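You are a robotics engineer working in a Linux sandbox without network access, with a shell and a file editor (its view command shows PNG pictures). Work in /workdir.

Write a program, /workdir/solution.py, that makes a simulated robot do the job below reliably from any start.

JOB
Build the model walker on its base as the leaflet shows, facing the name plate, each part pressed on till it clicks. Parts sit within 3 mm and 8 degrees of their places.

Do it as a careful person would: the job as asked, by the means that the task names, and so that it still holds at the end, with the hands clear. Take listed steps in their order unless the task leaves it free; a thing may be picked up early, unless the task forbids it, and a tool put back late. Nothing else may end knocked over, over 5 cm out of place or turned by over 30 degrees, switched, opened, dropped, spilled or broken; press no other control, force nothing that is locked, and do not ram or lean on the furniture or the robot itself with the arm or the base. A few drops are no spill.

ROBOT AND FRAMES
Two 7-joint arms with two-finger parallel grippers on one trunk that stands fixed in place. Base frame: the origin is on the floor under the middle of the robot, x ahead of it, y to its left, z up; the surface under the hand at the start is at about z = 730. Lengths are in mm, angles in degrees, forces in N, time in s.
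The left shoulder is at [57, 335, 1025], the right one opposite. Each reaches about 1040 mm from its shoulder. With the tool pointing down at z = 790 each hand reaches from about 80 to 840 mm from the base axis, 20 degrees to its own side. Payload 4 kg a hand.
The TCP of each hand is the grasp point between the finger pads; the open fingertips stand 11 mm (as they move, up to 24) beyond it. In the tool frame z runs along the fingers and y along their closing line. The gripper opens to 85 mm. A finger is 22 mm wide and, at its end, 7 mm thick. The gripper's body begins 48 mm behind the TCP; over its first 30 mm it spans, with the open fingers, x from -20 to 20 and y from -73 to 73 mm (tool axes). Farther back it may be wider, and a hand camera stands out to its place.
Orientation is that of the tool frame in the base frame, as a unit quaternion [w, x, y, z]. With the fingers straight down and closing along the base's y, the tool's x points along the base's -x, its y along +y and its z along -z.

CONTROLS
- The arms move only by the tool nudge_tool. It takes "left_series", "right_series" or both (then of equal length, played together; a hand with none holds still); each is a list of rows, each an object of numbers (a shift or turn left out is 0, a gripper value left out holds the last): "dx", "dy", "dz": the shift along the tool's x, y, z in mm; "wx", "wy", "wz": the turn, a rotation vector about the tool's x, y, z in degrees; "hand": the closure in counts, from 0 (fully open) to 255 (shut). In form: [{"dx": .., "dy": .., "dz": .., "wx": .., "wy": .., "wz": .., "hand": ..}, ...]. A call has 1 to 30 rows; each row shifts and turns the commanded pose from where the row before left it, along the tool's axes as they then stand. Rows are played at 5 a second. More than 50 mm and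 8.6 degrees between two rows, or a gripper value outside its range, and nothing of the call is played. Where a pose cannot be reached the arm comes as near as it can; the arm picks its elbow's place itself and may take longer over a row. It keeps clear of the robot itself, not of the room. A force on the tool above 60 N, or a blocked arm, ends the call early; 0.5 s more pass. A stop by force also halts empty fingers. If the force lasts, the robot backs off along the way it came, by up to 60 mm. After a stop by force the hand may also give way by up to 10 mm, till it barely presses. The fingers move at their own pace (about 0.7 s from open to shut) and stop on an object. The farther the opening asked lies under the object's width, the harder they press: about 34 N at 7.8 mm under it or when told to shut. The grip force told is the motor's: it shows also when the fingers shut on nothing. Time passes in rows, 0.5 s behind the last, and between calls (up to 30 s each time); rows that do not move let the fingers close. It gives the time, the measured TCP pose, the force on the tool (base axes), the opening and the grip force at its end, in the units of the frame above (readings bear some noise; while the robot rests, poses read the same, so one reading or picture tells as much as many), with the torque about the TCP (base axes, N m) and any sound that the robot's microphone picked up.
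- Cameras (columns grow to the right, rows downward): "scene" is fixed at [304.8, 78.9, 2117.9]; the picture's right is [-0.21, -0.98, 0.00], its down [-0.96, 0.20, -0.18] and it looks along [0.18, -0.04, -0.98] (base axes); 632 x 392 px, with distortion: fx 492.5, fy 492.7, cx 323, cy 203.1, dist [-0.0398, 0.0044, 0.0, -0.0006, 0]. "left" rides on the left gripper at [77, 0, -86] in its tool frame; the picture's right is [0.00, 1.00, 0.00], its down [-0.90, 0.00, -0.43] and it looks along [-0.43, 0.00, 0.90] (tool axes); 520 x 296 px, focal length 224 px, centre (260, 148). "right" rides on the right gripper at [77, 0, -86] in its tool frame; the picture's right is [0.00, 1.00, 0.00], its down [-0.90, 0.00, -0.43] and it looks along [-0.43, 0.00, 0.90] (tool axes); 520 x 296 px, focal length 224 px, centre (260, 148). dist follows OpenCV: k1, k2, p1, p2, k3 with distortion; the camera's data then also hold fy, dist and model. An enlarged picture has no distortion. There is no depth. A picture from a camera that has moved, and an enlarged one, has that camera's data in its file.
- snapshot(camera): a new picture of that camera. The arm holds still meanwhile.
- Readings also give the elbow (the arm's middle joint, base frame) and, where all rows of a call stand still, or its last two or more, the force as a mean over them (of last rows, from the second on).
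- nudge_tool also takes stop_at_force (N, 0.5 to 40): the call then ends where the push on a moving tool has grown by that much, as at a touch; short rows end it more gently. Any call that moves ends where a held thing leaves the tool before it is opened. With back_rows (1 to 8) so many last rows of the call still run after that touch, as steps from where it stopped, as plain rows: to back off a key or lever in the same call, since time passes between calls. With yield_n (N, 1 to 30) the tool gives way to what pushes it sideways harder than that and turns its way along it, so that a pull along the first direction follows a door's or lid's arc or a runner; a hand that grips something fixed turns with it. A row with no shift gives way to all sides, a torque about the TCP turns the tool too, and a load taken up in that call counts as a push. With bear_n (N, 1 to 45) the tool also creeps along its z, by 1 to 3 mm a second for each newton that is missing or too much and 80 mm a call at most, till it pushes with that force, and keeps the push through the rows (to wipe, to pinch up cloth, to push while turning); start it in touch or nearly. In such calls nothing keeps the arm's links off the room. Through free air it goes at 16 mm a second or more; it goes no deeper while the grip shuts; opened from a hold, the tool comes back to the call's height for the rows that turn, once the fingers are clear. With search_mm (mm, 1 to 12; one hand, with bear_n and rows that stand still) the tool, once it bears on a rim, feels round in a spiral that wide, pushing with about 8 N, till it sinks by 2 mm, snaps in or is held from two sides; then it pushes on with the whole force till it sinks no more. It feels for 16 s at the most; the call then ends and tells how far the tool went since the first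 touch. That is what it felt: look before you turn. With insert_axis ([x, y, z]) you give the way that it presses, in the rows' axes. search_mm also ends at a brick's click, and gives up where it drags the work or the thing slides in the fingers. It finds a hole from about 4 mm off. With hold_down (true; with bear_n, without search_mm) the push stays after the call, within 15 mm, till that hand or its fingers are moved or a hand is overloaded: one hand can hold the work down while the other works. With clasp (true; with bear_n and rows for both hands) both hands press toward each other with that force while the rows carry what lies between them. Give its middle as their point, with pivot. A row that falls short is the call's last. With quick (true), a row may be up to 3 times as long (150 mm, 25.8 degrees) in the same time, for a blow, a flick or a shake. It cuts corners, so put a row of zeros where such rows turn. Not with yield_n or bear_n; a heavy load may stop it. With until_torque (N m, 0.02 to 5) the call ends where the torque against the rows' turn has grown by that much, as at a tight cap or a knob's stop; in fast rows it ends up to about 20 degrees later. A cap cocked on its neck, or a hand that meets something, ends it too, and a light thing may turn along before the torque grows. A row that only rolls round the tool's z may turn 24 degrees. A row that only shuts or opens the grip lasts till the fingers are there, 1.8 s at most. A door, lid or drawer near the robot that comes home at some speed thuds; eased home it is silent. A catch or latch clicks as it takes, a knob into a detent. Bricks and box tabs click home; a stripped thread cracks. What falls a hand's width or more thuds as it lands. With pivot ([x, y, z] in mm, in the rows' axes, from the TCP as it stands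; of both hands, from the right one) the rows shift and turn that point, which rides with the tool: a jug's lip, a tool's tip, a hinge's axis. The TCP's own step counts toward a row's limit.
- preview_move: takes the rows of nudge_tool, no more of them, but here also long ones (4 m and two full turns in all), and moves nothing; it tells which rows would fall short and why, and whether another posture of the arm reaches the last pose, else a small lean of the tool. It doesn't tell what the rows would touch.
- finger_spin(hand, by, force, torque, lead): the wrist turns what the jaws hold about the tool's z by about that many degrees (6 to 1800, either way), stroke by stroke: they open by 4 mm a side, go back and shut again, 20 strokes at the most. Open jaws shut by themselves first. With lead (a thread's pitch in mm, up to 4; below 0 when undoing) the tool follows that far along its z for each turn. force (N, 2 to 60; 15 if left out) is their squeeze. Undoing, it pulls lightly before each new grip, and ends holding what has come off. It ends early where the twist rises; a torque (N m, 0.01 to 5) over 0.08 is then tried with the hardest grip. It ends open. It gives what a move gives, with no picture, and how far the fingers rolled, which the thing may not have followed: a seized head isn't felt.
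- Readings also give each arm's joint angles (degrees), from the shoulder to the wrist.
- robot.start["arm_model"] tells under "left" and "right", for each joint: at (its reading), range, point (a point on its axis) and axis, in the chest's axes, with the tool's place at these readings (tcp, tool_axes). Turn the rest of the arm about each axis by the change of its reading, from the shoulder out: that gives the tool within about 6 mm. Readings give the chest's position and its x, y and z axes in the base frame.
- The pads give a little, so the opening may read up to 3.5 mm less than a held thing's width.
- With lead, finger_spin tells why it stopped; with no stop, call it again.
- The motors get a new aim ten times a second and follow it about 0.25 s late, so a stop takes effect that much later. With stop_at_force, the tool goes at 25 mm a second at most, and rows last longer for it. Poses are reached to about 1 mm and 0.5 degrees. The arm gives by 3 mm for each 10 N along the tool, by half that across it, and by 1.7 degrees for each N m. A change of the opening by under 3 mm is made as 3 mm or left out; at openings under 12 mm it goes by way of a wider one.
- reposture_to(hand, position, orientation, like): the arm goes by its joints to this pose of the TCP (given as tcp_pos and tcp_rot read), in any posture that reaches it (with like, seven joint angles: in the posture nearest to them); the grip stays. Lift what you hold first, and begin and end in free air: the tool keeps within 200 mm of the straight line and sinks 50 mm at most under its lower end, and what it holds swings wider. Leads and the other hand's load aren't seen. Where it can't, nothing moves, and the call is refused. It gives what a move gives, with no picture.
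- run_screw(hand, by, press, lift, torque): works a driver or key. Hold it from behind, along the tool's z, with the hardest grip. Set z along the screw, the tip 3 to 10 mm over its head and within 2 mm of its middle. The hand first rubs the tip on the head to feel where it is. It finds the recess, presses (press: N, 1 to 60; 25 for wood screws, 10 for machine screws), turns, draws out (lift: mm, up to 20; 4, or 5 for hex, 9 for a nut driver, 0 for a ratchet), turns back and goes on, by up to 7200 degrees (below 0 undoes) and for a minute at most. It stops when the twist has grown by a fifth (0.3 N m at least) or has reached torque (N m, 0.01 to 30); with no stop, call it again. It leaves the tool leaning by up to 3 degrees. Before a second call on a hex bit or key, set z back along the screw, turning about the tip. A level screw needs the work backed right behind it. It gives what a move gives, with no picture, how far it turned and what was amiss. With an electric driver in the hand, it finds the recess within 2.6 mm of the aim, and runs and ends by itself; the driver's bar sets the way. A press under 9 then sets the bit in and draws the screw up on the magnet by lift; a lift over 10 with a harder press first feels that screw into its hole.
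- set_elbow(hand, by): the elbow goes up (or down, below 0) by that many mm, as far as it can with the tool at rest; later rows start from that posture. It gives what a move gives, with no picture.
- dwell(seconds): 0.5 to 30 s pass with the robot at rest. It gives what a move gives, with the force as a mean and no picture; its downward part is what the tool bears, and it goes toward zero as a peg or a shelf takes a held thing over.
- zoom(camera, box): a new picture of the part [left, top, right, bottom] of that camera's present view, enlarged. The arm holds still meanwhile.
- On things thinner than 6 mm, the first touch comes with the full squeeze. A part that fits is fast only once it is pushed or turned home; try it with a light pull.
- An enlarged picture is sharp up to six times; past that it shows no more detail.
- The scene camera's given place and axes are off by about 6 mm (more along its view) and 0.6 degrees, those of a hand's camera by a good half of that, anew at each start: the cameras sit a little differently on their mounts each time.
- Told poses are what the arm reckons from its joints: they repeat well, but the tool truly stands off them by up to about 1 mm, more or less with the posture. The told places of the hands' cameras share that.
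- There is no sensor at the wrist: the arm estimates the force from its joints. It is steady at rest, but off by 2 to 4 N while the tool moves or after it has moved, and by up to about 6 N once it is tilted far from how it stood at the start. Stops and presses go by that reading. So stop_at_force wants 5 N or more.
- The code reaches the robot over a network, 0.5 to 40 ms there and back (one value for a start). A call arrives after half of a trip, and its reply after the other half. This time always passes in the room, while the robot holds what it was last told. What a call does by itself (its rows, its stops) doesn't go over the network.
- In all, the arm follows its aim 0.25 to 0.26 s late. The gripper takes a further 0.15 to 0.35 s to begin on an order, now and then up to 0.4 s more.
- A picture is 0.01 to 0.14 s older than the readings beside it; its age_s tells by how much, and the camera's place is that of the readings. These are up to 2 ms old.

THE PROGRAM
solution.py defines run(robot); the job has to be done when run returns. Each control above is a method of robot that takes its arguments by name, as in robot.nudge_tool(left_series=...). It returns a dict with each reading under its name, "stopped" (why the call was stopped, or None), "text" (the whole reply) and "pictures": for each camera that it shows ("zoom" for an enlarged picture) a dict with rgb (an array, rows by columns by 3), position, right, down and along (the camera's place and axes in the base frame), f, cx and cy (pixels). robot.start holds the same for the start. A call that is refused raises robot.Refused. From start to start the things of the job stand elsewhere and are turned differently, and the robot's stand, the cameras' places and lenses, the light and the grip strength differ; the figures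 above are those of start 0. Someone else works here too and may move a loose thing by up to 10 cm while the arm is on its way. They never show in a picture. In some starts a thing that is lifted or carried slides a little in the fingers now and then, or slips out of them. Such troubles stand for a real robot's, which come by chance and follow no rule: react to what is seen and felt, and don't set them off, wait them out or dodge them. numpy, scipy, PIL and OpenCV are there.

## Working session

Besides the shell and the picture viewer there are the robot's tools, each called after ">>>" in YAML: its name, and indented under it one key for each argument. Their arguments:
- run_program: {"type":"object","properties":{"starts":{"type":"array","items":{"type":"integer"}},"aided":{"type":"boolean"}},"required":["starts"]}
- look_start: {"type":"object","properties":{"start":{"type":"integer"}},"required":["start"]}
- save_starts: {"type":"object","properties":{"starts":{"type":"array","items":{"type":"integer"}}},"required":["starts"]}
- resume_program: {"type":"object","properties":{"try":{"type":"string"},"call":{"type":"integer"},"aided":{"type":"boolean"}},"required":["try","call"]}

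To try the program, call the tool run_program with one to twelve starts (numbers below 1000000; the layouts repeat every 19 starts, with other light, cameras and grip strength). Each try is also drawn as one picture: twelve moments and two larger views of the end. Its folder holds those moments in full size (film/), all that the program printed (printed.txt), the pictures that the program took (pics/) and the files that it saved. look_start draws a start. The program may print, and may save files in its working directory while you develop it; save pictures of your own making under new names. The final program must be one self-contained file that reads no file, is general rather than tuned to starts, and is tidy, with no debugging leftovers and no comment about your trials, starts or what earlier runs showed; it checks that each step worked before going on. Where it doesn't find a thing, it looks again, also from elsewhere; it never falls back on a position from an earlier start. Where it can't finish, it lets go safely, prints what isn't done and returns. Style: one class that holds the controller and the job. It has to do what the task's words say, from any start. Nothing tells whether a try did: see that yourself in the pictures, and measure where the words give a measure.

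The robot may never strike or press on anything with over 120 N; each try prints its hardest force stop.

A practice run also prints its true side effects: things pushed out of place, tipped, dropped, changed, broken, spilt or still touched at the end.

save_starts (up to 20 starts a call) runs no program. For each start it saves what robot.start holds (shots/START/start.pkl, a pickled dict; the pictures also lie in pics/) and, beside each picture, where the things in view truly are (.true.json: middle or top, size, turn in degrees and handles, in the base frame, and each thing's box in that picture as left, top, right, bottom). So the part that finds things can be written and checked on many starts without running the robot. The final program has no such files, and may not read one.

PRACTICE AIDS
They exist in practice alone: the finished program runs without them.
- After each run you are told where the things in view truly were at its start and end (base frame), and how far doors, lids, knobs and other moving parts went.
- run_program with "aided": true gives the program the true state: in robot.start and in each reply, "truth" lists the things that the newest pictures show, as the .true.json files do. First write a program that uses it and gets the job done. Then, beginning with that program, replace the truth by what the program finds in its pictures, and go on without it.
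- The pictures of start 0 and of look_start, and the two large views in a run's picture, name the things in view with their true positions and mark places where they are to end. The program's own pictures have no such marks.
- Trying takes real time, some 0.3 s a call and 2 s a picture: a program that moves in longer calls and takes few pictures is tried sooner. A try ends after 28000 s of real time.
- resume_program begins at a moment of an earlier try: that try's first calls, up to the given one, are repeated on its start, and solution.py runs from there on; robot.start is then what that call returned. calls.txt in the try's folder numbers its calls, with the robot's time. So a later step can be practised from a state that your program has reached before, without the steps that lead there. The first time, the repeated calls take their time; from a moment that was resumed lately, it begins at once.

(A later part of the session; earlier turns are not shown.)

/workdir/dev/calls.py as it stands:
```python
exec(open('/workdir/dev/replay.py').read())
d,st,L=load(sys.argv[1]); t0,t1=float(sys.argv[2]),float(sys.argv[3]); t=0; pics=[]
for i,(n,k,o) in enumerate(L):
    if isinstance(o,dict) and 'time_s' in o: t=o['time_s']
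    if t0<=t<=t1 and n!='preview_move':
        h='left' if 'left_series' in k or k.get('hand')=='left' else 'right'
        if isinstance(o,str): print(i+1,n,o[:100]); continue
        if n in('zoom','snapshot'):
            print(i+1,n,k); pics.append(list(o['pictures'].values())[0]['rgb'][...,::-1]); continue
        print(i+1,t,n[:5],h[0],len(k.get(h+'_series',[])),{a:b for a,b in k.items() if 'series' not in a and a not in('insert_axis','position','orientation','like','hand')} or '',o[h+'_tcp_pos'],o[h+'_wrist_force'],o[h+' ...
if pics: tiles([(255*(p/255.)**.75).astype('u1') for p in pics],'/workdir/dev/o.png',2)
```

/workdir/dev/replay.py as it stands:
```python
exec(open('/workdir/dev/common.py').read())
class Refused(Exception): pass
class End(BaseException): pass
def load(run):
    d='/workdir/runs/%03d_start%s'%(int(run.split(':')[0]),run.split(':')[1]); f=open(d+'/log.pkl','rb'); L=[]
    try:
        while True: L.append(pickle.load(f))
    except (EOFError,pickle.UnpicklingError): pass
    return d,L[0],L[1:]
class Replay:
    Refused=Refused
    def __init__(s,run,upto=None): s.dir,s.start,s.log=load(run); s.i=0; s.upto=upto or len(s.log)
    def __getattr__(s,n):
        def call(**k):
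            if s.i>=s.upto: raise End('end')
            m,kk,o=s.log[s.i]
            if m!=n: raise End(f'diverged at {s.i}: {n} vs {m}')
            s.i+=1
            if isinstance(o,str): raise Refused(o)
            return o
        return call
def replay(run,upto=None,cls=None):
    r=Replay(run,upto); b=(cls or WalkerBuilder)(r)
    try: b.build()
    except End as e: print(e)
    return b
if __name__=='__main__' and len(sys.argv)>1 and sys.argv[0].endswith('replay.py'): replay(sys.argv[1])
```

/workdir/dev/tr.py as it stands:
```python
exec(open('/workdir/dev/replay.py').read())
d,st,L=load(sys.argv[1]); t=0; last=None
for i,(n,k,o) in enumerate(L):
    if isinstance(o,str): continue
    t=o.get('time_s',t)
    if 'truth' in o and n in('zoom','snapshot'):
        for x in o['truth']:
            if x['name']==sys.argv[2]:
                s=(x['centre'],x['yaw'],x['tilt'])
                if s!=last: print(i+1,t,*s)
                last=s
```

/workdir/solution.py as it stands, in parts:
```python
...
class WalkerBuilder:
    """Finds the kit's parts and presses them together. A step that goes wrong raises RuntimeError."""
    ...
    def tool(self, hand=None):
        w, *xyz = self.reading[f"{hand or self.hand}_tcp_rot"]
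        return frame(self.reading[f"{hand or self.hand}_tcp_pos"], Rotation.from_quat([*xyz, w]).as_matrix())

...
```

```bash
cd /workdir/dev; export OMP_NUM_THREADS=1; python3 calls.py 027:41 319 366 | cut -c1-220; python3 tr.py 027:41 'model base' | head -20; python3 tr.py 027:41 'bent model leg' | tail -22;  awk '$1>1000' ../runs/027_start41/say.txt | grep -v "tip$" | grep -v aside | cut -c1-200 | head -70
```

```text
292 319.2 nudge r 1  [603.8, 83.1, 851.9] [-1.0, -0.3, 10.2] [-0.03, -0.18, -0.06] 27.6  
293 320.1 nudge r 2  [603.8, 82.9, 852.1] [0.8, -0.6, 3.0] [-0.11, 0.06, 0.01] 27.6  
294 321.6 nudge r 1  [603.3, 82.9, 855.7] [-1.0, 0.9, 1.3] [-0.13, -0.17, -0.18] 27.6  
295 322.3 nudge r 1  [605.9, 80.1, 854.8] [-0.3, 0.7, 2.0] [-0.15, -0.04, -0.05] 27.6  
296 323.0 nudge r 1  [606.4, 81.8, 855.1] [0.3, 0.5, 1.2] [-0.15, -0.07, 0.08] 27.6  
297 323.7 nudge r 1  [607.7, 80.1, 852.8] [-0.5, 0.1, -0.5] [-0.09, -0.17, -0.14] 27.6  
298 325.2 nudge r 1  [606.9, 80.4, 851.2] [-2.4, -1.1, 1.6] [0.14, -0.35, -0.02] 27.6  
299 325.9 nudge r 1  [606.9, 80.6, 850.5] [-1.7, -1.0, 4.2] [0.07, -0.27, 0.07] 27.6  
300 326.6 nudge r 1  [606.2, 80.5, 849.3] [-1.3, 0.1, 6.7] [-0.02, -0.2, 0.14] 27.6  
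301 327.3 nudge r 1  [607.0, 81.2, 849.2] [-3.8, -1.2, 8.8] [-0.14, -0.18, -0.08] 27.6  
302 328.0 nudge r 1  [606.8, 80.9, 848.0] [-4.5, -0.4, 9.6] [-0.18, -0.2, -0.11] 27.6  
303 328.8 nudge r 1  [606.8, 80.9, 847.5] [-5.1, -0.8, 11.4] [-0.2, -0.18, -0.13] 27.6  
304 329.5 nudge r 1  [606.9, 81.0, 847.2] [-4.4, -1.0, 12.8] [-0.25, -0.2, -0.12] 27.6  
305 330.2 nudge r 1  [607.0, 81.3, 846.2] [-6.1, -1.6, 15.1] [-0.27, -0.13, -0.11] 27.6  
306 330.9 nudge r 1  [607.2, 81.5, 845.8] [-6.6, -1.8, 16.0] [-0.27, -0.13, -0.11] 27.6  
307 331.6 nudge r 1  [607.2, 81.6, 844.5] [-5.5, -0.5, 17.2] [-0.48, 0.04, 0.14] 27.6  
308 332.3 nudge r 1  [607.3, 81.7, 844.4] [-6.3, -1.3, 19.6] [-0.45, 0.05, 0.14] 27.6  
309 333.1 nudge r 1  [607.4, 82.0, 843.8] [-6.0, -4.5, 21.5] [0.49, 0.08, 0.16] 27.6  
310 333.8 nudge r 1  [607.3, 82.1, 843.7] [-5.6, -3.6, 22.5] [0.48, -0.01, 0.11] 27.6  
311 334.5 nudge r 1  [607.4, 82.2, 843.5] [-5.8, -3.6, 24.4] [0.58, -0.05, 0.1] 27.6  
312 335.2 nudge r 1  [607.5, 82.2, 843.3] [-5.9, -3.8, 25.4] [0.58, -0.04, 0.11] 27.6  
313 336.0 nudge r 1  [607.5, 82.1, 842.8] [-6.1, -1.5, 26.5] [0.39, 0.03, 0.03] 27.6  
314 337.3 nudge r 4  [607.1, 81.8, 842.8] [-0.9, -0.6, 3.6] [-0.15, -0.18, -0.03] 27.6 snap 
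315 zoom {'camera': 'right', 'box': [123, 112, 396, 267]}
316 339.2 nudge r 4  [607.4, 82.5, 858.7] [-0.8, 0.1, -2.6] [-0.08, -0.29, -0.09] 27.6  
317 340.1 nudge r 2  [604.1, 82.2, 869.2] [-0.4, -0.9, -4.5] [0.25, -0.32, -0.27] 27.6  
319 342.2 nudge r 3  [649.6, 35.3, 881.1] [-0.6, -1.1, -3.5] [0.22, -0.41, -0.11] 27.6  
320 zoom {'camera': 'right', 'box': [107, 76, 295, 183]}
322 347.8 nudge r 19  [552.3, 44.8, 886.5] [0.4, -1.3, 2.0] [0.01, -0.08, -0.07] 27.6 pop 
324 354.7 nudge r 30  [570.6, -103.1, 814.7] [-1.0, 0.7, 1.2] [-0.1, -0.31, 0.11] 27.6  
325 358.2 nudge r 15  [580.1, -177.7, 778.5] [0.0, 0.3, 0.0] [0.18, 0.03, -0.02] 27.6  
326 360.7 nudge r 9 {'stop_at_force': 5} [579.7, -177.5, 759.8] [-1.7, 0.4, 1.6] [-0.09, -0.31, -0.12] 27.6  stopped in row 9 (right hand): the force on the tool changed by as much as was asked; the commanded pose now li
327 361.8 nudge r 1  [579.7, -177.6, 759.7] [-1.5, 0.6, 1.2] [-0.07, -0.32, -0.11] 39.5  
328 362.9 nudge r 3  [587.1, -170.7, 795.9] [-0.8, -0.2, 2.4] [0.16, -0.36, -0.04] 39.1  
329 zoom {'camera': 'right', 'box': [0, 0, 520, 296]}
331 365.3 nudge r 9  [558.1, 49.4, 881.6] [0.5, -0.9, 0.1] [0.05, -0.02, -0.08] 39.5  
332 zoom {'camera': 'right', 'box': [127, 52, 387, 200]}
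3 7.1 [606.0, 84.0, 741.0] 73.0 0
315 337.3 [606.0, 85.0, 741.0] 73.0 0
320 342.2 [642.0, 21.0, 772.0] 73.0 21
329 362.9 [645.0, 77.0, 741.0] -165.0 0
830 757.6 [646.0, 77.0, 741.0] -165.0 0
1118 976.3 [646.0, 78.0, 741.0] -165.0 0
1196 1037.2 [646.0, 78.0, 742.0] -165.0 0
1201 1041.3 [616.0, 37.0, 771.0] -166.0 19
1205 1047.5 [627.0, 50.0, 741.0] -152.0 0
1495 1291.6 [628.0, 50.0, 741.0] -152.0 0
1502 1297.4 [627.0, 51.0, 741.0] -152.0 0
1587 1378.4 [627.0, 50.0, 741.0] -152.0 0
1691 1485.2 [628.0, 50.0, 741.0] -152.0 0
451 467.1 [667.0, 96.0, 785.0] -165.0 7
545 536.5 [666.0, 96.0, 785.0] -165.0 6
638 605.9 [665.0, 95.0, 784.0] -164.0 5
731 674.6 [665.0, 95.0, 784.0] -164.0 4
830 757.6 [664.0, 95.0, 784.0] -163.0 3
932 836.9 [665.0, 96.0, 784.0] -162.0 3
1025 905.7 [664.0, 95.0, 784.0] -162.0 2
1118 976.3 [664.0, 96.0, 784.0] -162.0 2
1196 1037.2 [663.0, 96.0, 784.0] -163.0 0
1201 1041.3 [623.0, 52.0, 820.0] -165.0 11
1205 1047.5 [640.0, 72.0, 785.0] -152.0 2
1317 1150.7 [642.0, 72.0, 784.0] -150.0 3
1410 1221.2 [641.0, 72.0, 784.0] -150.0 2
1447 1246.9 [641.0, 72.0, 784.0] -150.0 1
1451 1250.1 [640.0, 72.0, 784.0] -150.0 1
1495 1291.6 [640.0, 71.0, 784.0] -150.0 0
1502 1297.4 [640.0, 72.0, 784.0] -150.0 0
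1587 1378.4 [639.0, 71.0, 784.0] -150.0 1
1593 1382.8 [640.0, 72.0, 784.0] -150.0 0
1651 1448.1 [641.0, 72.0, 784.0] -150.0 1
1656 1452.0 [641.0, 71.0, 784.0] -150.0 1
1700 1497.7 [640.0, 71.0, 784.0] -150.0 1
1035.7 s    push 8.5/-0 7.9/2 7.7/4 7.2/6 6.9/8 6.8/11 4.5/9 4.1/11 3.9/13 3.4/14 3.2/16 3.2/17 3.0/19 2.3/21 1.0/24 0.7/24 0.7/25 0.5/26 -0.1/27 jam
1037.2 s    held 1.35 1.45 LOOSE changed [-0.1  0.6  0.9  1.7  1.  -0.3]
1037.2 s    no click, off [ 0.4 -1.   0.7  1.1  2.5 -1. ]
1041.3 s    walker 0.50 changed [ 1.2  0.5  0.  -0.  -0.  -0.9]
1041.3 s  looking for the walker
1046.0 s    from the hand: 1.31
1046.0 s    the walker is at [627.  51. 744.] up [0. 0. 1.]
1046.0 s  trouble: the hip does not go onto its peg
1063.8 s  hip: right 1>1 w62.2
1071.4 s    sight 1.53 moved [1.5 0.5]
1072.4 s    sight 1.51 moved [0.8 0.2]
1077.0 s    gap 61.9 of 62.2, force 37.7 off [ 0.2  0.4  0.1  0.  -0.1  0. ]
1080.8 s    walker 1.22 changed [-0.5  0.1  0.   0.   0.  -0.5]
1080.8 s    play 0.73 [1.7 1.9 1.5] turned [ 1.3 -1.4  2. ]
1080.8 s    play 0.74 [-0.9 -0.7  0.6] turned [ 0.8  0.8 -1. ]
1080.8 s    held 1.41 1.43 fast changed [ 0.2 -0.8  0.1  0.  -0.  -0. ]
1083.6 s    held 1.45 1.46 fast changed [-0. -0. -0.  0. -0. -0.]
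1150.7 s    walker 1.29 changed [-0.6  0.3  0.   0.  -0.  -0.4]
1150.7 s    play 0.75 [4.6 1.  1.7] turned [-0.1 -3.1  3.1]
1150.7 s    play 0.72 [0.3 0.  0.1] turned [ 0.6 -0.3 -1.2]
1150.7 s    held 1.43 1.44 fast changed [ 0. -0.  0.  0. -0. -0.]
1153.4 s    held 1.46 1.47 fast changed [-0.  0. -0.  0. -0. -0.]
1221.2 s    walker 1.33 changed [-1.   0.6 -0.   0.  -0.  -0.3]
1221.2 s    play 0.77 [3.5 0.4 1.1] turned [-0.1 -2.   3.6]
1221.2 s    play 0.74 [ 0.4 -0.2  0. ] turned [ 0.3 -0.3 -1.3]
1221.2 s    held 1.42 1.44 fast changed [ 0. -0.  0.  0. -0. -0.]
1223.9 s    held 1.46 1.48 fast changed [-0.  0. -0.  0. -0. -0.]
1245.6 s    push 8.6/1 8.5/4 7.5/6 6.1/5 5.7/7 4.6/10 4.3/10 3.8/13 3.3/15 3.0/15 1.7/18 0.8/19 0.6/22 0.5/23 0.0/24 click
1246.9 s    footing 0.63 changed [-0.8  0.1 -0.  -0.  -0.  -0.1]
1246.9 s    square [0.6 0.2 1.2] 0.2 force [-1.5, 0.1, 1.6]
1247.8 s    square [0.2 0.2 1.2] 0.3 force [-0.8, -0.6, 3.1]
1250.1 s  the hip has clicked home
1250.1 s    review unseen []
1250.1 s  torso: right 15>15 w43.1
1259.6 s    sight 1.45 moved [1.4 4.9]
1261.0 s    sight 1.47 moved [0.3 0.2]
1266.6 s    gap 42.8 of 43.1, force 38.3 off [-0.3 -0.2 -0.5 -0.2  0.2 -0.4]
1271.8 s    walker 1.30 changed [-0.2 -0.6 -0.  -0.  -0.   0.2]
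1271.8 s    play 0.77 [ 0.4 -0.   0.4] turned [-1.   0.3 -0.1]
1271.8 s    held 1.44 1.45 fast changed [-0.1 -0.6 -0.1  0.1 -0.  -0.1]
1274.4 s    held 1.41 1.42 fast changed [ 0.   0.  -0.   0.  -0.  -0.1]
1290.7 s    push 8.4/0 7.8/2 6.8/4 6.5/5 6.1/6 5.0/9 4.5/10 4.1/12 -0.3/11 click
1291.6 s    footing 0.76 changed [-0.1 -0.5 -0.  -0.  -0.   0.2]
1291.6 s    square [ 0.4 -1.2  0.9] 0.3 force [-0.3, 0.0, 0.9]
1292.6 s    square [ 0.3 -0.9  0.9] 0.4 force [0.1, -1.0, 1.2]
1293.3 s    square [ 0.5 -1.   0.9] 0.1 force [0.2, -2.1, 2.8]
1294.0 s    square [ 0.4 -0.7  0.9] 0.2 force [-0.1, -3.3, 4.2]
1297.4 s  the torso has clicked home
1297.4 s    review unseen []
1297.4 s  claw arm: right 17>17 w16, right 38>60 w22, right 15>15 w22
1305.6 s    sight 1.48 moved [1.4 2.5]
1306.7 s    sight 1.49 moved [0.5 0.2]
1310.9 s    gap 16.0 of 16, force 37.3 off [ 0.5 -0.2  0.4  0.3  0.1 -0.3]
1313.2 s    held 1.42 1.46 fast changed [ 0.5 -0.5  0.2  0.   0.  -0. ]
1319.2 s  claw arm: right 38>60 w22, right 15>15 w22
1326.0 s    sight 1.43 moved [1.7 0.6]
1327.1 s    sight 1.48 moved [0.8 0.3]
1331.9 s    gap 22.0 of 22, force 37.7 off [ 0.4  0.6 -0.3 -0.2  0.2  0.3]
1336.0 s    held 1.51 1.51 fast changed [ 0.4 -0.8  0.2  0.   0.  -0. ]
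1342.2 s  claw arm: right 15>15 w22
1348.5 s    sight 1.42 moved [2.  0.7]
1349.5 s    sight 1.44 moved [0.4 1. ]
1353.6 s    gap 22.0 of 22, force 37.3 off [ 0.5  0.  -0.1  0.2  0.4  0.3]
1356.3 s    walker 1.35 changed [-0.8 -1.  -0.  -0.  -0.  -0.2]
1356.3 s    play 0.79 [ 0.4 -0.1  0.1] turned [-0.5 -0.1 -0.1]
1356.3 s    held 1.36 1.39 fast changed [ 0.1 -0.8  0.   0.  -0.  -0.1]
1359.5 s    held 1.35 1.40 fast changed [-0.2 -0.  -0.1  0.  -0.  -0. ]
1377.5 s    push 7.1/0/0.2 6.1/3/-0.0 5.3/5/0.6 4.7/7/1.1 4.5/8/1.4 3.5/8/1.0 3.0/10/1.6 2.6/11/2.1 -0.8/9/2.8 click
1378.4 s    footing 0.80 changed [ 0.3 -0.6 -0.  -0.   0.  -3. ]
1378.4 s    square [-1.1 -0.5 -0.6] 3.2 force [0.2, 1.0, 1.9]
```

```bash
cd /workdir/dev; export OMP_NUM_THREADS=1; python3 calls.py 027:41 1033 1042 | cut -c1-220; echo; python3 tr.py 027:33 'model base' | head -12; echo; python3 tr.py 027:33 'straight model leg' | sed -n 5,30p; echo;  python3 tr.py 027:33 'bent model leg' | sed -n 5,30p; python3 calls.py 027:33 238 281 | cut -c1-200
```

```text
1191 1033.6 nudge r 1  [647.9, 74.9, 840.5] [-3.1, -6.7, 25.5] [-0.07, -0.33, 0.24] 62.3  
1192 1034.3 nudge r 1  [647.8, 75.0, 840.5] [-2.3, -6.7, 26.5] [-0.12, -0.3, 0.22] 62.3  
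1193 1035.0 nudge r 1  [647.8, 75.1, 840.3] [-2.4, -6.8, 27.3] [-0.13, -0.24, 0.19] 62.3  
1194 1035.7 nudge r 1  [647.9, 75.4, 839.7] [-2.6, -6.8, 28.4] [-0.15, -0.13, 0.18] 62.3  
1195 1037.2 nudge r 5  [647.0, 75.2, 839.6] [-0.8, 0.1, 0.0] [-0.47, -0.4, 0.09] 62.3  
1196 zoom {'camera': 'right', 'box': [170, 139, 349, 241]}
1197 1038.9 nudge r 4  [647.6, 76.1, 856.9] [-0.4, -0.4, -3.4] [-0.05, -0.1, -0.03] 62.3  
1198 1039.8 nudge r 2  [648.4, 74.8, 865.3] [0.4, 0.8, -3.5] [-0.17, -0.13, -0.04] 62.3  
1200 1041.3 nudge r 3  [601.2, 29.2, 877.5] [-1.0, -0.5, -3.7] [0.01, -0.2, -0.03] 62.3  
1201 zoom {'camera': 'right', 'box': [252, 75, 415, 168]}

5 9.1 [727.0, -17.0, 741.0] 45.0 0
145 175.8 [727.0, -17.0, 742.0] 45.0 0
151 181.3 [728.0, -17.0, 741.0] 45.0 0
227 255.6 [728.0, -17.0, 742.0] 45.0 0
233 261.2 [725.0, -14.0, 741.0] 45.0 0
338 348.3 [726.0, -14.0, 741.0] 45.0 0
659 593.6 [726.0, -14.0, 741.0] 46.0 0
665 598.7 [726.0, -15.0, 741.0] 46.0 0
728 654.0 [727.0, -15.0, 741.0] 46.0 0

193 230.3 [494.0, 136.0, 769.0] 60.0 0
203 238.7 [689.0, 50.0, 820.0] 45.0 0
204 238.7 [689.0, 51.0, 820.0] 45.0 0
209 241.3 [736.0, 6.0, 799.0] 45.0 0
227 255.6 [737.0, 4.0, 785.0] 45.0 3
233 261.2 [734.0, 7.0, 785.0] 45.0 3
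338 348.3 [735.0, 7.0, 785.0] 45.0 3
431 418.6 [735.0, 7.0, 785.0] 46.0 3
618 562.2 [735.0, 7.0, 785.0] 47.0 3
659 593.6 [734.0, 7.0, 784.0] 47.0 1
734 659.1 [734.0, 7.0, 784.0] 47.0 0
815 756.6 [735.0, 8.0, 784.0] 48.0 2
819 759.8 [734.0, 8.0, 784.0] 47.0 0
898 850.7 [733.0, 6.0, 784.0] 47.0 2
902 854.4 [733.0, 7.0, 784.0] 47.0 2
1012 954.8 [735.0, 7.0, 784.0] 47.0 1
1053 991.3 [734.0, 7.0, 784.0] 47.0 0

85 128.4 [496.0, 133.0, 769.0] 60.0 0
95 137.6 [677.0, 5.0, 823.0] 45.0 0
101 141.1 [723.0, -41.0, 801.0] 45.0 1
145 175.8 [721.0, -42.0, 784.0] 45.0 1
151 181.3 [722.0, -41.0, 784.0] 45.0 1
233 261.2 [720.0, -38.0, 784.0] 45.0 1
338 348.3 [720.0, -38.0, 784.0] 45.0 0
431 418.6 [720.0, -38.0, 783.0] 46.0 0
525 490.2 [720.0, -38.0, 784.0] 45.0 0
618 562.2 [721.0, -38.0, 784.0] 46.0 0
659 593.6 [721.0, -39.0, 784.0] 46.0 1
728 654.0 [721.0, -39.0, 784.0] 45.0 0
815 756.6 [722.0, -38.0, 784.0] 45.0 2
819 759.8 [721.0, -39.0, 784.0] 45.0 1
898 850.7 [720.0, -40.0, 784.0] 46.0 2
902 854.4 [720.0, -40.0, 784.0] 45.0 2
1012 954.8 [721.0, -39.0, 784.0] 45.0 0
202 238.7 nudge l 9  [690.2, 49.8, 867.2] [-1.8, 0.2, -0.1] [-0.24, -0.27, -0.09] 16.7  
203 zoom {'camera': 'left', 'box': [151, 6, 410, 154]}
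204 zoom {'camera': 'left', 'box': [186, 134, 332, 218]}
206 240.4 nudge l 3  [736.3, 3.9, 855.7] [-1.5, -0.7, 0.1] [-0.11, -0.18, -0.17] 16.7  
208 241.3 nudge l 1 {'stop_at_force': 9} [736.4, 4.8, 845.2] [-1.2, 0.8, 0.0] [-0.18, -0.2, -0.01] 16.7  
209 zoom {'camera': 'left', 'box': [186, 134, 335, 219]}
210 242.6 nudge l 1  [736.5, 4.7, 845.7] [-1.3, 0.6, 0.0] [-0.17, -0.21, -0.03] 16.7  
211 243.3 nudge l 1  [736.4, 4.5, 842.9] [-1.3, 1.1, 0.3] [-0.2, -0.19, 0.04] 16.7  
212 244.1 nudge l 1  [736.1, 4.8, 841.7] [-1.6, 2.0, 0.6] [-0.23, -0.2, -0.01] 16.7  
213 244.8 nudge l 1  [736.1, 4.8, 841.4] [-1.5, 2.0, 0.7] [-0.23, -0.18, 0.0] 16.7  
214 245.6 nudge l 1  [736.7, 4.0, 840.0] [-2.1, 1.2, -0.9] [-0.15, -0.38, 0.04] 16.7  
215 246.3 nudge l 1  [736.8, 4.4, 838.5] [-1.5, 0.6, -0.1] [-0.19, -0.24, -0.01] 16.7  
216 247.1 nudge l 1  [736.9, 4.2, 837.8] [-1.9, 1.3, 1.7] [-0.25, -0.23, -0.02] 16.7  
217 247.8 nudge l 1  [737.0, 4.2, 836.7] [-2.1, 1.2, 3.3] [-0.23, -0.21, -0.02] 16.7  
218 248.5 nudge l 1  [737.0, 4.2, 836.3] [-2.7, 1.6, 5.1] [-0.19, -0.17, -0.02] 16.7  
219 249.2 nudge l 1  [736.9, 4.1, 836.2] [-3.3, 1.9, 7.0] [-0.15, -0.11, -0.01] 16.7  
220 250.0 nudge l 1  [737.2, 4.1, 835.1] [-3.1, 2.4, 7.9] [-0.2, -0.02, -0.04] 16.7  
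221 250.7 nudge l 1  [737.4, 3.9, 834.6] [-2.5, 2.1, 9.1] [-0.18, -0.01, -0.02] 16.7  
222 251.5 nudge l 1  [737.3, 4.0, 834.2] [-2.3, 1.8, 10.6] [-0.29, -0.05, -0.06] 16.7  
223 252.2 nudge l 1  [737.7, 3.3, 833.6] [-2.7, 1.6, 12.5] [-0.33, -0.04, -0.09] 16.7  
224 252.9 nudge l 1  [738.7, 2.7, 832.8] [-2.6, 1.7, 14.4] [-0.39, -0.09, -0.1] 16.7  
225 253.7 nudge l 1  [738.2, 2.6, 829.8] [-2.9, 1.1, 13.3] [-0.28, -0.3, -0.09] 16.7 snap 
226 255.6 nudge l 3  [738.1, 2.7, 829.9] [-2.6, 1.3, -2.7] [-0.33, -0.58, 0.03] 16.7  
227 zoom {'camera': 'left', 'box': [155, 80, 417, 229]}
228 256.7 nudge l 1  [737.2, 4.4, 830.1] [-3.1, 0.5, -2.3] [-0.15, -0.58, -0.07] 16.7  
229 257.4 nudge l 1  [737.0, 4.6, 830.1] [-1.7, 0.0, -1.5] [-0.27, -0.67, -0.08] 16.7  
230 258.2 nudge l 1  [736.5, 4.4, 830.1] [-1.7, 0.7, -0.7] [-0.22, -0.67, -0.13] 16.7  
231 260.1 nudge l 1  [735.4, 5.1, 828.9] [-1.9, 0.5, 0.4] [0.0, -0.44, -0.03] 28.9  
232 261.2 nudge l 3  [728.2, 11.0, 862.9] [-2.1, -0.7, -0.3] [0.02, -0.37, -0.06] 28.9  
233 zoom {'camera': 'left', 'box': [165, 68, 396, 199]}
235 267.3 nudge l 18  [469.4, 16.2, 799.6] [-1.9, 0.6, -1.5] [0.02, -0.09, 0.05] 28.9  
236 268.6 nudge l 1  [469.2, 16.1, 799.6] [-1.9, -0.1, -1.4] [0.06, -0.1, 0.03] 78.1  
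237 zoom {'camera': 'left', 'box': [165, 101, 347, 205]}
238 269.6 nudge l 1  [464.9, 18.3, 784.4] [-2.3, 1.0, -0.8] [-0.4, -0.38, -0.06] 78.1  
239 zoom {'camera': 'left', 'box': [194, 129, 319, 200]}
241 271.8 nudge l 6 {'stop_at_force': 9} [457.6, 18.7, 754.8] [-1.1, 0.3, 0.6] [-0.03, -0.19, 0.03] 78.1  
242 272.5 nudge l 1  [457.7, 17.6, 755.1] [-1.5, 0.2, 0.7] [-0.04, -0.2, -0.08] 78.1  
243 273.2 nudge l 1  [458.8, 17.8, 755.0] [-1.4, -0.1, 0.3] [-0.04, -0.19, -0.07] 78.1  
244 274.9 nudge l 1  [458.7, 17.8, 755.0] [-1.6, -0.6, 0.1] [0.03, -0.21, -0.04] 61.9  
246 279.5 nudge l 19  [677.0, -57.1, 875.6] [-2.2, 0.9, -0.8] [-0.11, -0.37, 0.06] 61.9  
247 zoom {'camera': 'left', 'box': [108, 108, 251, 189]}
248 zoom {'camera': 'left', 'box': [179, 143, 339, 235]}
```

```bash
cd /workdir/runs; grep -H "looking for" */say.txt | cut -c1-100; echo; grep -H "jam" */say.txt | cut -c1-250; echo; for d in 02[2-7]*; do echo $d $(grep -c "tip$" $d/say.txt) $(tail -2 $d/say.txt | cut -c1-40 | head -1); done
```

```text
016_start7/say.txt: 221.6 s  looking for the straight leg
016_start7/say.txt: 457.6 s  looking for the claw arm
018_start12/say.txt: 183.1 s  looking for the hip
018_start13/say.txt: 317.2 s  looking for the claw arm
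018_start13/say.txt: 403.4 s  looking for the claw arm
019_start12/say.txt: 158.5 s  looking for the straight leg
019_start12/say.txt: 210.8 s  looking for the straight leg
019_start14/say.txt: 107.6 s  looking for the bent leg
019_start14/say.txt: 510.6 s  looking for the head
019_start9/say.txt: 127.7 s  looking for the bent leg
019_start9/say.txt: 280.8 s  looking for the hip
020_start102/say.txt: 298.1 s  looking for the torso
020_start102/say.txt: 342.9 s  looking for the torso
020_start106/say.txt: 472.3 s  looking for the walker
020_start106/say.txt: 509.2 s  looking for the lamp arm
020_start106/say.txt: 579.4 s  looking for the walker
020_start106/say.txt: 648.5 s  looking for the walker
020_start106/say.txt: 726.9 s  looking for the walker
020_start106/say.txt: 801.4 s  looking for the walker
020_start106/say.txt: 878.1 s  looking for the walker
020_start106/say.txt: 963.6 s  looking for the walker
020_start106/say.txt:1034.2 s  looking for the walker
020_start106/say.txt:1106.0 s  looking for the walker
020_start106/say.txt:1180.7 s  looking for the walker
020_start106/say.txt:1268.6 s  looking for the walker
020_start16/say.txt: 128.8 s  looking for the bent leg
020_start18/say.txt: 219.6 s  looking for the hip
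020_start18/say.txt: 250.1 s  looking for the hip
020_start18/say.txt: 278.0 s  looking for the hip
020_start18/say.txt: 328.5 s  looking for the hip
020_start18/say.txt: 563.4 s  looking for the lamp arm
021_start16/say.txt: 378.8 s  looking for the claw arm
021_start16/say.txt: 551.1 s  looking for the lamp arm
021_start18/say.txt: 472.9 s  looking for the walker
021_start18/say.txt: 501.2 s  looking for the walker
021_start18/say.txt: 531.7 s  looking for the walker
021_start18/say.txt: 562.0 s  looking for the walker
021_start18/say.txt: 592.0 s  looking for the walker
021_start18/say.txt: 644.8 s  looking for the straight leg
021_start18/say.txt: 851.6 s  looking for the straight leg
021_start18/say.txt: 925.6 s  looking for the straight leg
022_start16/say.txt: 425.9 s  looking for the lamp arm
022_start18/say.txt:  99.9 s  looking for the bent leg
022_start18/say.txt: 120.6 s  looking for the bent leg
022_start18/say.txt: 368.0 s  looking for the claw arm
022_start30/say.txt: 478.1 s  looking for the torso
022_start30/say.txt: 531.8 s  looking for the claw arm
022_start30/say.txt: 575.6 s  looking for the torso
022_start31/say.txt: 294.7 s  looking for the claw arm
022_start31/say.txt: 326.4 s  looking for the claw arm
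022_start31/say.txt: 463.0 s  looking for the lamp arm
022_start31/say.txt: 496.1 s  looking for the lamp arm
026_start30/say.txt: 461.4 s  looking for the head
027_start33/say.txt: 719.9 s  looking for the claw arm
027_start41/say.txt: 342.2 s  looking for the walker
027_start41/say.txt: 375.4 s  looking for the walker
027_start41/say.txt:1041.3 s  looking for the walker

018_start13/say.txt: 574.2 s    push 7.5/2 6.2/2 5.3/4 4.8/7 4.4/10 3.9/12 3.3/15 3.1/16 2.9/17 2.5/19 jam
020_start106/say.txt: 470.8 s    push 6.4/0 4.5/-0 2.6/0 0.9/-0 -0.7/-0 -2.9/-0 -4.4/-0 -7.0/0 jam
021_start18/say.txt: 718.9 s    push 7.9/2 6.2/2 4.5/2 2.5/3 2.5/5 2.5/7 2.5/10 2.5/13 2.5/15 2.5/18 2.5/20 2.4/22 2.4/24 2.7/26 2.7/27 jam
021_start18/say.txt: 745.0 s    push 7.9/1 6.5/1 3.6/1 3.0/0 2.6/3 2.6/6 2.6/8 2.6/11 2.6/13 2.6/16 2.6/18 2.3/21 2.2/23 2.2/25 2.2/26 2.4/27 jam
021_start18/say.txt: 771.1 s    push 8.2/0 7.0/0 4.3/0 2.8/0 2.1/2 2.1/5 2.0/7 2.0/10 2.0/12 2.0/15 2.0/17 2.0/20 1.7/22 1.6/24 1.6/26 1.6/27 jam
021_start18/say.txt: 798.7 s    push 8.5/1 6.3/-0 5.0/0 2.2/-1 2.3/1 2.4/4 2.1/6 2.1/7 2.1/10 2.1/12 2.1/14 2.0/17 2.0/19 1.9/22 1.8/24 1.8/25 1.8/27 jam
021_start18/say.txt: 824.8 s    push 8.5/-2 5.8/-1 5.0/-1 2.3/-1 1.9/2 1.8/4 1.8/6 1.8/8 1.8/11 1.8/13 1.7/16 1.7/18 1.7/21 1.7/23 1.6/26 1.6/26 jam
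022_start30/say.txt: 455.4 s    push 7.2/1 6.2/3 5.4/4 5.1/6 4.7/7 4.2/9 2.8/10 2.5/11 2.3/13 1.4/13 -0.3/16 -0.4/15 -0.7/17 -1.2/17 -1.5/16 -2.8/15 -5.9/13 jam
027_start41/say.txt: 336.0 s    push 8.3/2 7.6/5 6.4/7 6.3/9 5.1/10 4.6/12 4.3/13 3.3/16 2.9/16 1.6/18 1.5/20 0.9/22 0.8/23 0.6/25 0.4/26 -0.1/27 jam
027_start41/say.txt:1035.7 s    push 8.5/-0 7.9/2 7.7/4 7.2/6 6.9/8 6.8/11 4.5/9 4.1/11 3.9/13 3.4/14 3.2/16 3.2/17 3.0/19 2.3/21 1.0/24 0.7/24 0.7/25 0.5/26 -0.1/27 jam

022_start16 1 547.1 s the walker is built
022_start18 0 586.0 s the walker is built
022_start29 1 465.8 s the walker is built
022_start30 0 668.4 s not done: torso, claw arm, lam
022_start31 2 622.2 s the walker is built
022_start32 0 465.9 s the walker is built
023_start30
024_start30
025_start30
026_start30 0 517.9 s the walker is built
026_start33 0 146.0 s not done: bent leg, straight l
026_start34 0 467.4 s the walker is built
026_start35 3 508.6 s the walker is built
026_start36 8 536.2 s the walker is built
026_start37 5 506.6 s the walker is built
026_start39 0 147.8 s not done: bent leg, straight l
026_start40 4 450.4 s the walker is built
027_start33 54 998.4 s the walker is built
027_start39 1 481.1 s the walker is built
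027_start41 106 1504.5 s the walker is builtgrep: 023_start30/say.txt: No such file or directory
tail: cannot open '023_start30/say.txt' for reading: No such file or directory
grep: 024_start30/say.txt: No such file or directory
tail: cannot open '024_start30/say.txt' for reading: No such file or directory
grep: 025_start30/say.txt: No such file or directory
tail: cannot open '025_start30/say.txt' for reading: No such file or directory
```

```bash
cd /workdir/dev; cat replay.py; cat mkexp.sh; cat exp_base.py; cat evol.py
```

```text
exec(open('/workdir/dev/common.py').read())
class Refused(Exception): pass
class End(BaseException): pass
def load(run):
    d='/workdir/runs/%03d_start%s'%(int(run.split(':')[0]),run.split(':')[1]); f=open(d+'/log.pkl','rb'); L=[]
    try:
        while True: L.append(pickle.load(f))
    except (EOFError,pickle.UnpicklingError): pass
    return d,L[0],L[1:]
class Replay:
    Refused=Refused
    def __init__(s,run,upto=None): s.dir,s.start,s.log=load(run); s.i=0; s.upto=upto or len(s.log)
    def __getattr__(s,n):
        def call(**k):
            if s.i>=s.upto: raise End('end')
            m,kk,o=s.log[s.i]
            if m!=n: raise End(f'diverged at {s.i}: {n} vs {m}')
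            s.i+=1
            if isinstance(o,str): raise Refused(o)
            return o
        return call
def replay(run,upto=None,cls=None):
    r=Replay(run,upto); b=(cls or WalkerBuilder)(r)
    try: b.build()
    except End as e: print(e)
    return b
if __name__=='__main__' and len(sys.argv)>1 and sys.argv[0].endswith('replay.py'): replay(sys.argv[1])
#!/bin/sh
cd /workdir/dev; { sed -n '1,/^# -* shapes/p' src/a_geometry.py; cat exp_base.py; cat; } > ../solution.py
class X:
    def __init__(s,robot,hand,yaw,side):
        s.r=robot; s.h=hand; s.o=robot.start; s.aim=s.tool(); s.t0=s.tool(); s.f0=np.array(s.o[hand+'_wrist_force'])
        s.W=(turn('z',yaw))[:3,:3]; s.out=s.W[:,0]*side; s.side=side; s.heard=''
    def tool(s):
        w,*xyz=s.o[s.h+'_tcp_rot']; return frame(s.o[s.h+'_tcp_pos'],Rotation.from_quat([*xyz,w]).as_matrix())
    def go(s,poses,**k):
        steps=[untwist(inv(a)@b) for a,b in zip([s.aim,*poses],poses)]
        s.o=s.r.nudge_tool(**{s.h+'_series':[dict(zip(('dx','dy','dz','wx','wy','wz'),map(float,x))) for x in steps]},**k); s.aim=poses[-1]
        if s.o['stopped']: s.aim=s.tool()
        s.heard=s.o.get('heard','')
    def step(s,dz,dout=0,tilt=0,pivot=None,**k):
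        g=shift(*(s.out*dout+(0,0,dz)))@s.aim
        if tilt:
            p=(s.t0[:3,3]+(0,0,-30)) if pivot is None else pivot
            g=frame(p)@frame(axes=Rotation.from_rotvec(s.W[:,1]*s.side*tilt,degrees=True).as_matrix())@frame(-p)@g
        s.go([g],**k)
    def fz(s): return s.o[s.h+'_wrist_force'][2]-s.f0[2]
    def log(s,truth=True):
        d=(s.tool()-s.t0)[:3,3]@s.W; f=(np.array(s.o[s.h+'_wrist_force'])-s.f0)@s.W; rv=Rotation.from_matrix(s.tool()[:3,:3]@s.t0[:3,:3].T).as_rotvec(degrees=True)@s.W
        t=''
        if truth:
            T=s.r.snapshot(camera='scene').get('truth',[]); T=T if isinstance(T,list) else T['things']
            T+=[x for x in (lambda q:q if isinstance(q,list) else q['things'])(s.r.snapshot(camera=s.h).get('truth',[]))] if truth==2 else []
            D={x['name']:x for x in T}
            for n in ('model base','bent model leg','model hip block','model torso','lamp arm','claw arm'):
                if n in D: t+=f" {n.replace('model ','')[:4]} {','.join('%.0f'%v for v in D[n]['centre'])}/{D[n]['tilt']:.0f}"
        print(f"d {d[0]*s.side:.1f},{d[1]:.1f},{d[2]:.1f} r {rv[1]*s.side:.1f} f {f[0]*s.side:.1f},{f[1]:.1f},{f[2]:.1f} {s.heard}{t}")
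exec(open('/workdir/dev/replay.py').read())
exec('_TN='+open('/workdir/dev/rec.py').read().split('_TN=')[1].split('_run2')[0])
d,st,L=load(sys.argv[1]); t=0; last=''
for i,(n,k,o) in enumerate(L):
    if isinstance(o,str): continue
    t=o.get('time_s',t)
    if o.get('heard'): print(i+1,t,o['heard'])
    if 'truth' in o and n=='zoom':
        th=[x for x in o['truth'] if x['name']=='model base' or (x['centre'][2]>775)]
        e=_errors(th); b=[x for x in th if x['name']=='model base']
        if b and e and e!=last: print(i+1,t,b[0]['centre'][:2],b[0]['yaw'],e); last=e
```

```bash
cd /workdir/dev; cat common.py; cat > an9.py <<'EOF'
import sys,pickle,io,contextlib,os
run=sys.argv[1]; d='/workdir/runs/%03d_start%s'%(int(run.split(':')[0]),run.split(':')[1])
src=open(d+'/solution.py').read(); exec(src)
exec(open('/workdir/dev/replay.py').read().split('\n',1)[1].split("if __name__")[0])
WalkerBuilder.say=lambda s,t:None
OUT=[]
class B(WalkerBuilder):
    def look(s,*a,**k):
        v=super().look(*a,**k); s.lastview=v; v.truth=s.robot.log[s.robot.i-1][2].get('truth'); return v
    def see_footing(s):
        super().see_footing()
        OUT.append(dict(kind='held',view=s.lastview,name=s.held.name,tool=s.held.tool.copy(),planned=s.held.planned,width=s.held.width,built=list(s.built),poses=dict(s.poses),t=s.reading['time_s']))
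    def unseen_parts(s):
        first=[True]; look=s.look
        def hook(*a,**k):
            v=look(*a,**k)
            if first[0]: OUT.append(dict(kind='free',view=v,name=s.built[-1],built=list(s.built),poses=dict(s.poses),t=s.reading['time_s']))
            first[0]=False; return v
        s.look=hook
        try: return super().unseen_parts()
        finally: del s.look
replay(run,cls=B)
for o in OUT: o['view'].picture=None; o['run']=run
pickle.dump(OUT,open('/workdir/dev/views_%s.pkl'%run.replace(':','_'),'wb')); print(run,len(OUT))
EOF
export OMP_NUM_THREADS=1; (for r in 26:30 26:34 26:35 26:36 26:37; do timeout 280 python3 an9.py $r; done > a0.txt 2>&1 &) ; for r in 26:40 27:33 27:39 27:41; do timeout 280 python3 an9.py $r; done; cat a0.txt; ls -la views_*
```

```text
import time,pickle,glob,json,sys,os
exec(''.join(open(f).read() for f in sorted(glob.glob('/workdir/dev/src/[a-z]_*.py'))))
np.set_printoptions(precision=2,suppress=True,linewidth=170)
TN=dict(zip(['model base','bent model leg','straight model leg','model hip block','model torso','claw arm','lamp arm','model head'],['base','bent leg','straight leg','hip','torso','claw arm','lamp arm','head']))
def truthposes(things,K):
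    out={}
    for t in things:
        if t['name'] in TN:
            n=TN[t['name']]; T=turn('z',t['yaw']+(180 if t['tilt']>90 else 0))@turn('y',-t['tilt']); V=np.vstack([b.corners for b in K[n].bodies])
            T[:3,3]=np.array(t['centre'])-T[:3,:3]@((V.min(0)+V.max(0))/2); out[n]=T
    return out
def overlay(rgb,view,items,scale=1):
    im=cv2.resize((255*(rgb[...,::-1]/255.)**.75).astype('u1'),None,fx=scale,fy=scale,interpolation=cv2.INTER_CUBIC)
    for i,(sh,T) in enumerate(items):
        e=visible_edges(view,sh,T,[x for j,x in enumerate(items) if j!=i])
        for p in project(view,apply(T,e.points)): cv2.circle(im,tuple((((p+.5)*scale-.5)*16).astype(int)),10,[(0,255,0),(255,255,0),(255,0,255)][i%3],-1,cv2.LINE_AA,4)
    return im
def tiles(T,out,c=3):
    h,w=max(t.shape[0] for t in T),max(t.shape[1] for t in T); T=[np.pad(t,((0,h-t.shape[0]),(0,w-t.shape[1]),(0,0))) for t in T]
    while len(T)%c: T.append(T[0]*0)
    cv2.imwrite(out,np.vstack([np.hstack(T[i:i+c]) for i in range(0,len(T),c)]))
Traceback (most recent call last):
  File "/workdir/dev/an9.py", line 22, in <module>
    replay(run,cls=B)
    ~~~~~~^^^^^^^^^^^
  File "<string>", line 22, in replay
  File "<string>", line 11, in __init__
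  File "<string>", line 4, in load
AttributeError: 'function' object has no attribute 'split'
Traceback (most recent call last):
  File "/workdir/dev/an9.py", line 22, in <module>
    replay(run,cls=B)
    ~~~~~~^^^^^^^^^^^
  File "<string>", line 22, in replay
  File "<string>", line 11, in __init__
  File "<string>", line 4, in load
AttributeError: 'function' object has no attribute 'split'Traceback (most recent call last):
  File "/workdir/dev/an9.py", line 22, in <module>
    replay(run,cls=B)
    ~~~~~~^^^^^^^^^^^
  File "<string>", line 22, in replay
  File "<string>", line 11, in __init__
  File "<string>", line 4, in load
AttributeError: 'function' object has no attribute 'split'
Traceback (most recent call last):
  File "/workdir/dev/an9.py", line 22, in <module>
    replay(run,cls=B)
    ~~~~~~^^^^^^^^^^^
  File "<string>", line 22, in replay
  File "<string>", line 11, in __init__
  File "<string>", line 4, in load
AttributeError: 'function' object has no attribute 'split'
Traceback (most recent call last):
  File "/workdir/dev/an9.py", line 22, in <module>
    replay(run,cls=B)
    ~~~~~~^^^^^^^^^^^
  File "<string>", line 22, in replay
  File "<string>", line 11, in __init__
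  File "<string>", line 4, in load
AttributeError: 'function' object has no attribute 'split'
Traceback (most recent call last):
  File "/workdir/dev/an9.py", line 22, in <module>
    replay(run,cls=B)
    ~~~~~~^^^^^^^^^^^
  File "<string>", line 22, in replay
  File "<string>", line 11, in __init__
  File "<string>", line 4, in load
AttributeError: 'function' object has no attribute 'split'
ls: cannot access 'views_*': No such file or directory
```

```bash
cd /workdir/dev; sed -i 's/^run=sys.argv\[1\]; d=/RUN=sys.argv[1]; run=RUN; d=/; s/^replay(run,cls=B)/run=RUN; replay(run,cls=B)/' an9.py
export OMP_NUM_THREADS=1; (for r in 26:30 26:34 26:35 26:36 26:37; do timeout 280 python3 an9.py $r; done > a0.txt 2>&1 &) ; for r in 26:40 27:33 27:39 27:41; do timeout 280 python3 an9.py $r; done; cat a0.txt; ls -la views_*
```

```text
26:40 14
27:33 14
27:39 14
27:41 16
26:30 14
26:34 14
26:35 14
26:36 14
26:37 14
-rw-r--r-- 1 agent agent 86318996 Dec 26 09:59 views_26_30.pkl
-rw-r--r-- 1 agent agent 86320962 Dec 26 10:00 views_26_34.pkl
-rw-r--r-- 1 agent agent 86322447 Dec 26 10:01 views_26_35.pkl
-rw-r--r-- 1 agent agent 86322469 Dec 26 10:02 views_26_36.pkl
-rw-r--r-- 1 agent agent 86322493 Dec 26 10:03 views_26_37.pkl
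-rw-r--r-- 1 agent agent 86320966 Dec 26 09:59 views_26_40.pkl
-rw-r--r-- 1 agent agent 86321849 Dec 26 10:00 views_27_33.pkl
-rw-r--r-- 1 agent agent 86321708 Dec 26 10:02 views_27_39.pkl
-rw-r--r-- 1 agent agent 98653913 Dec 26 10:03 views_27_41.pkl
```

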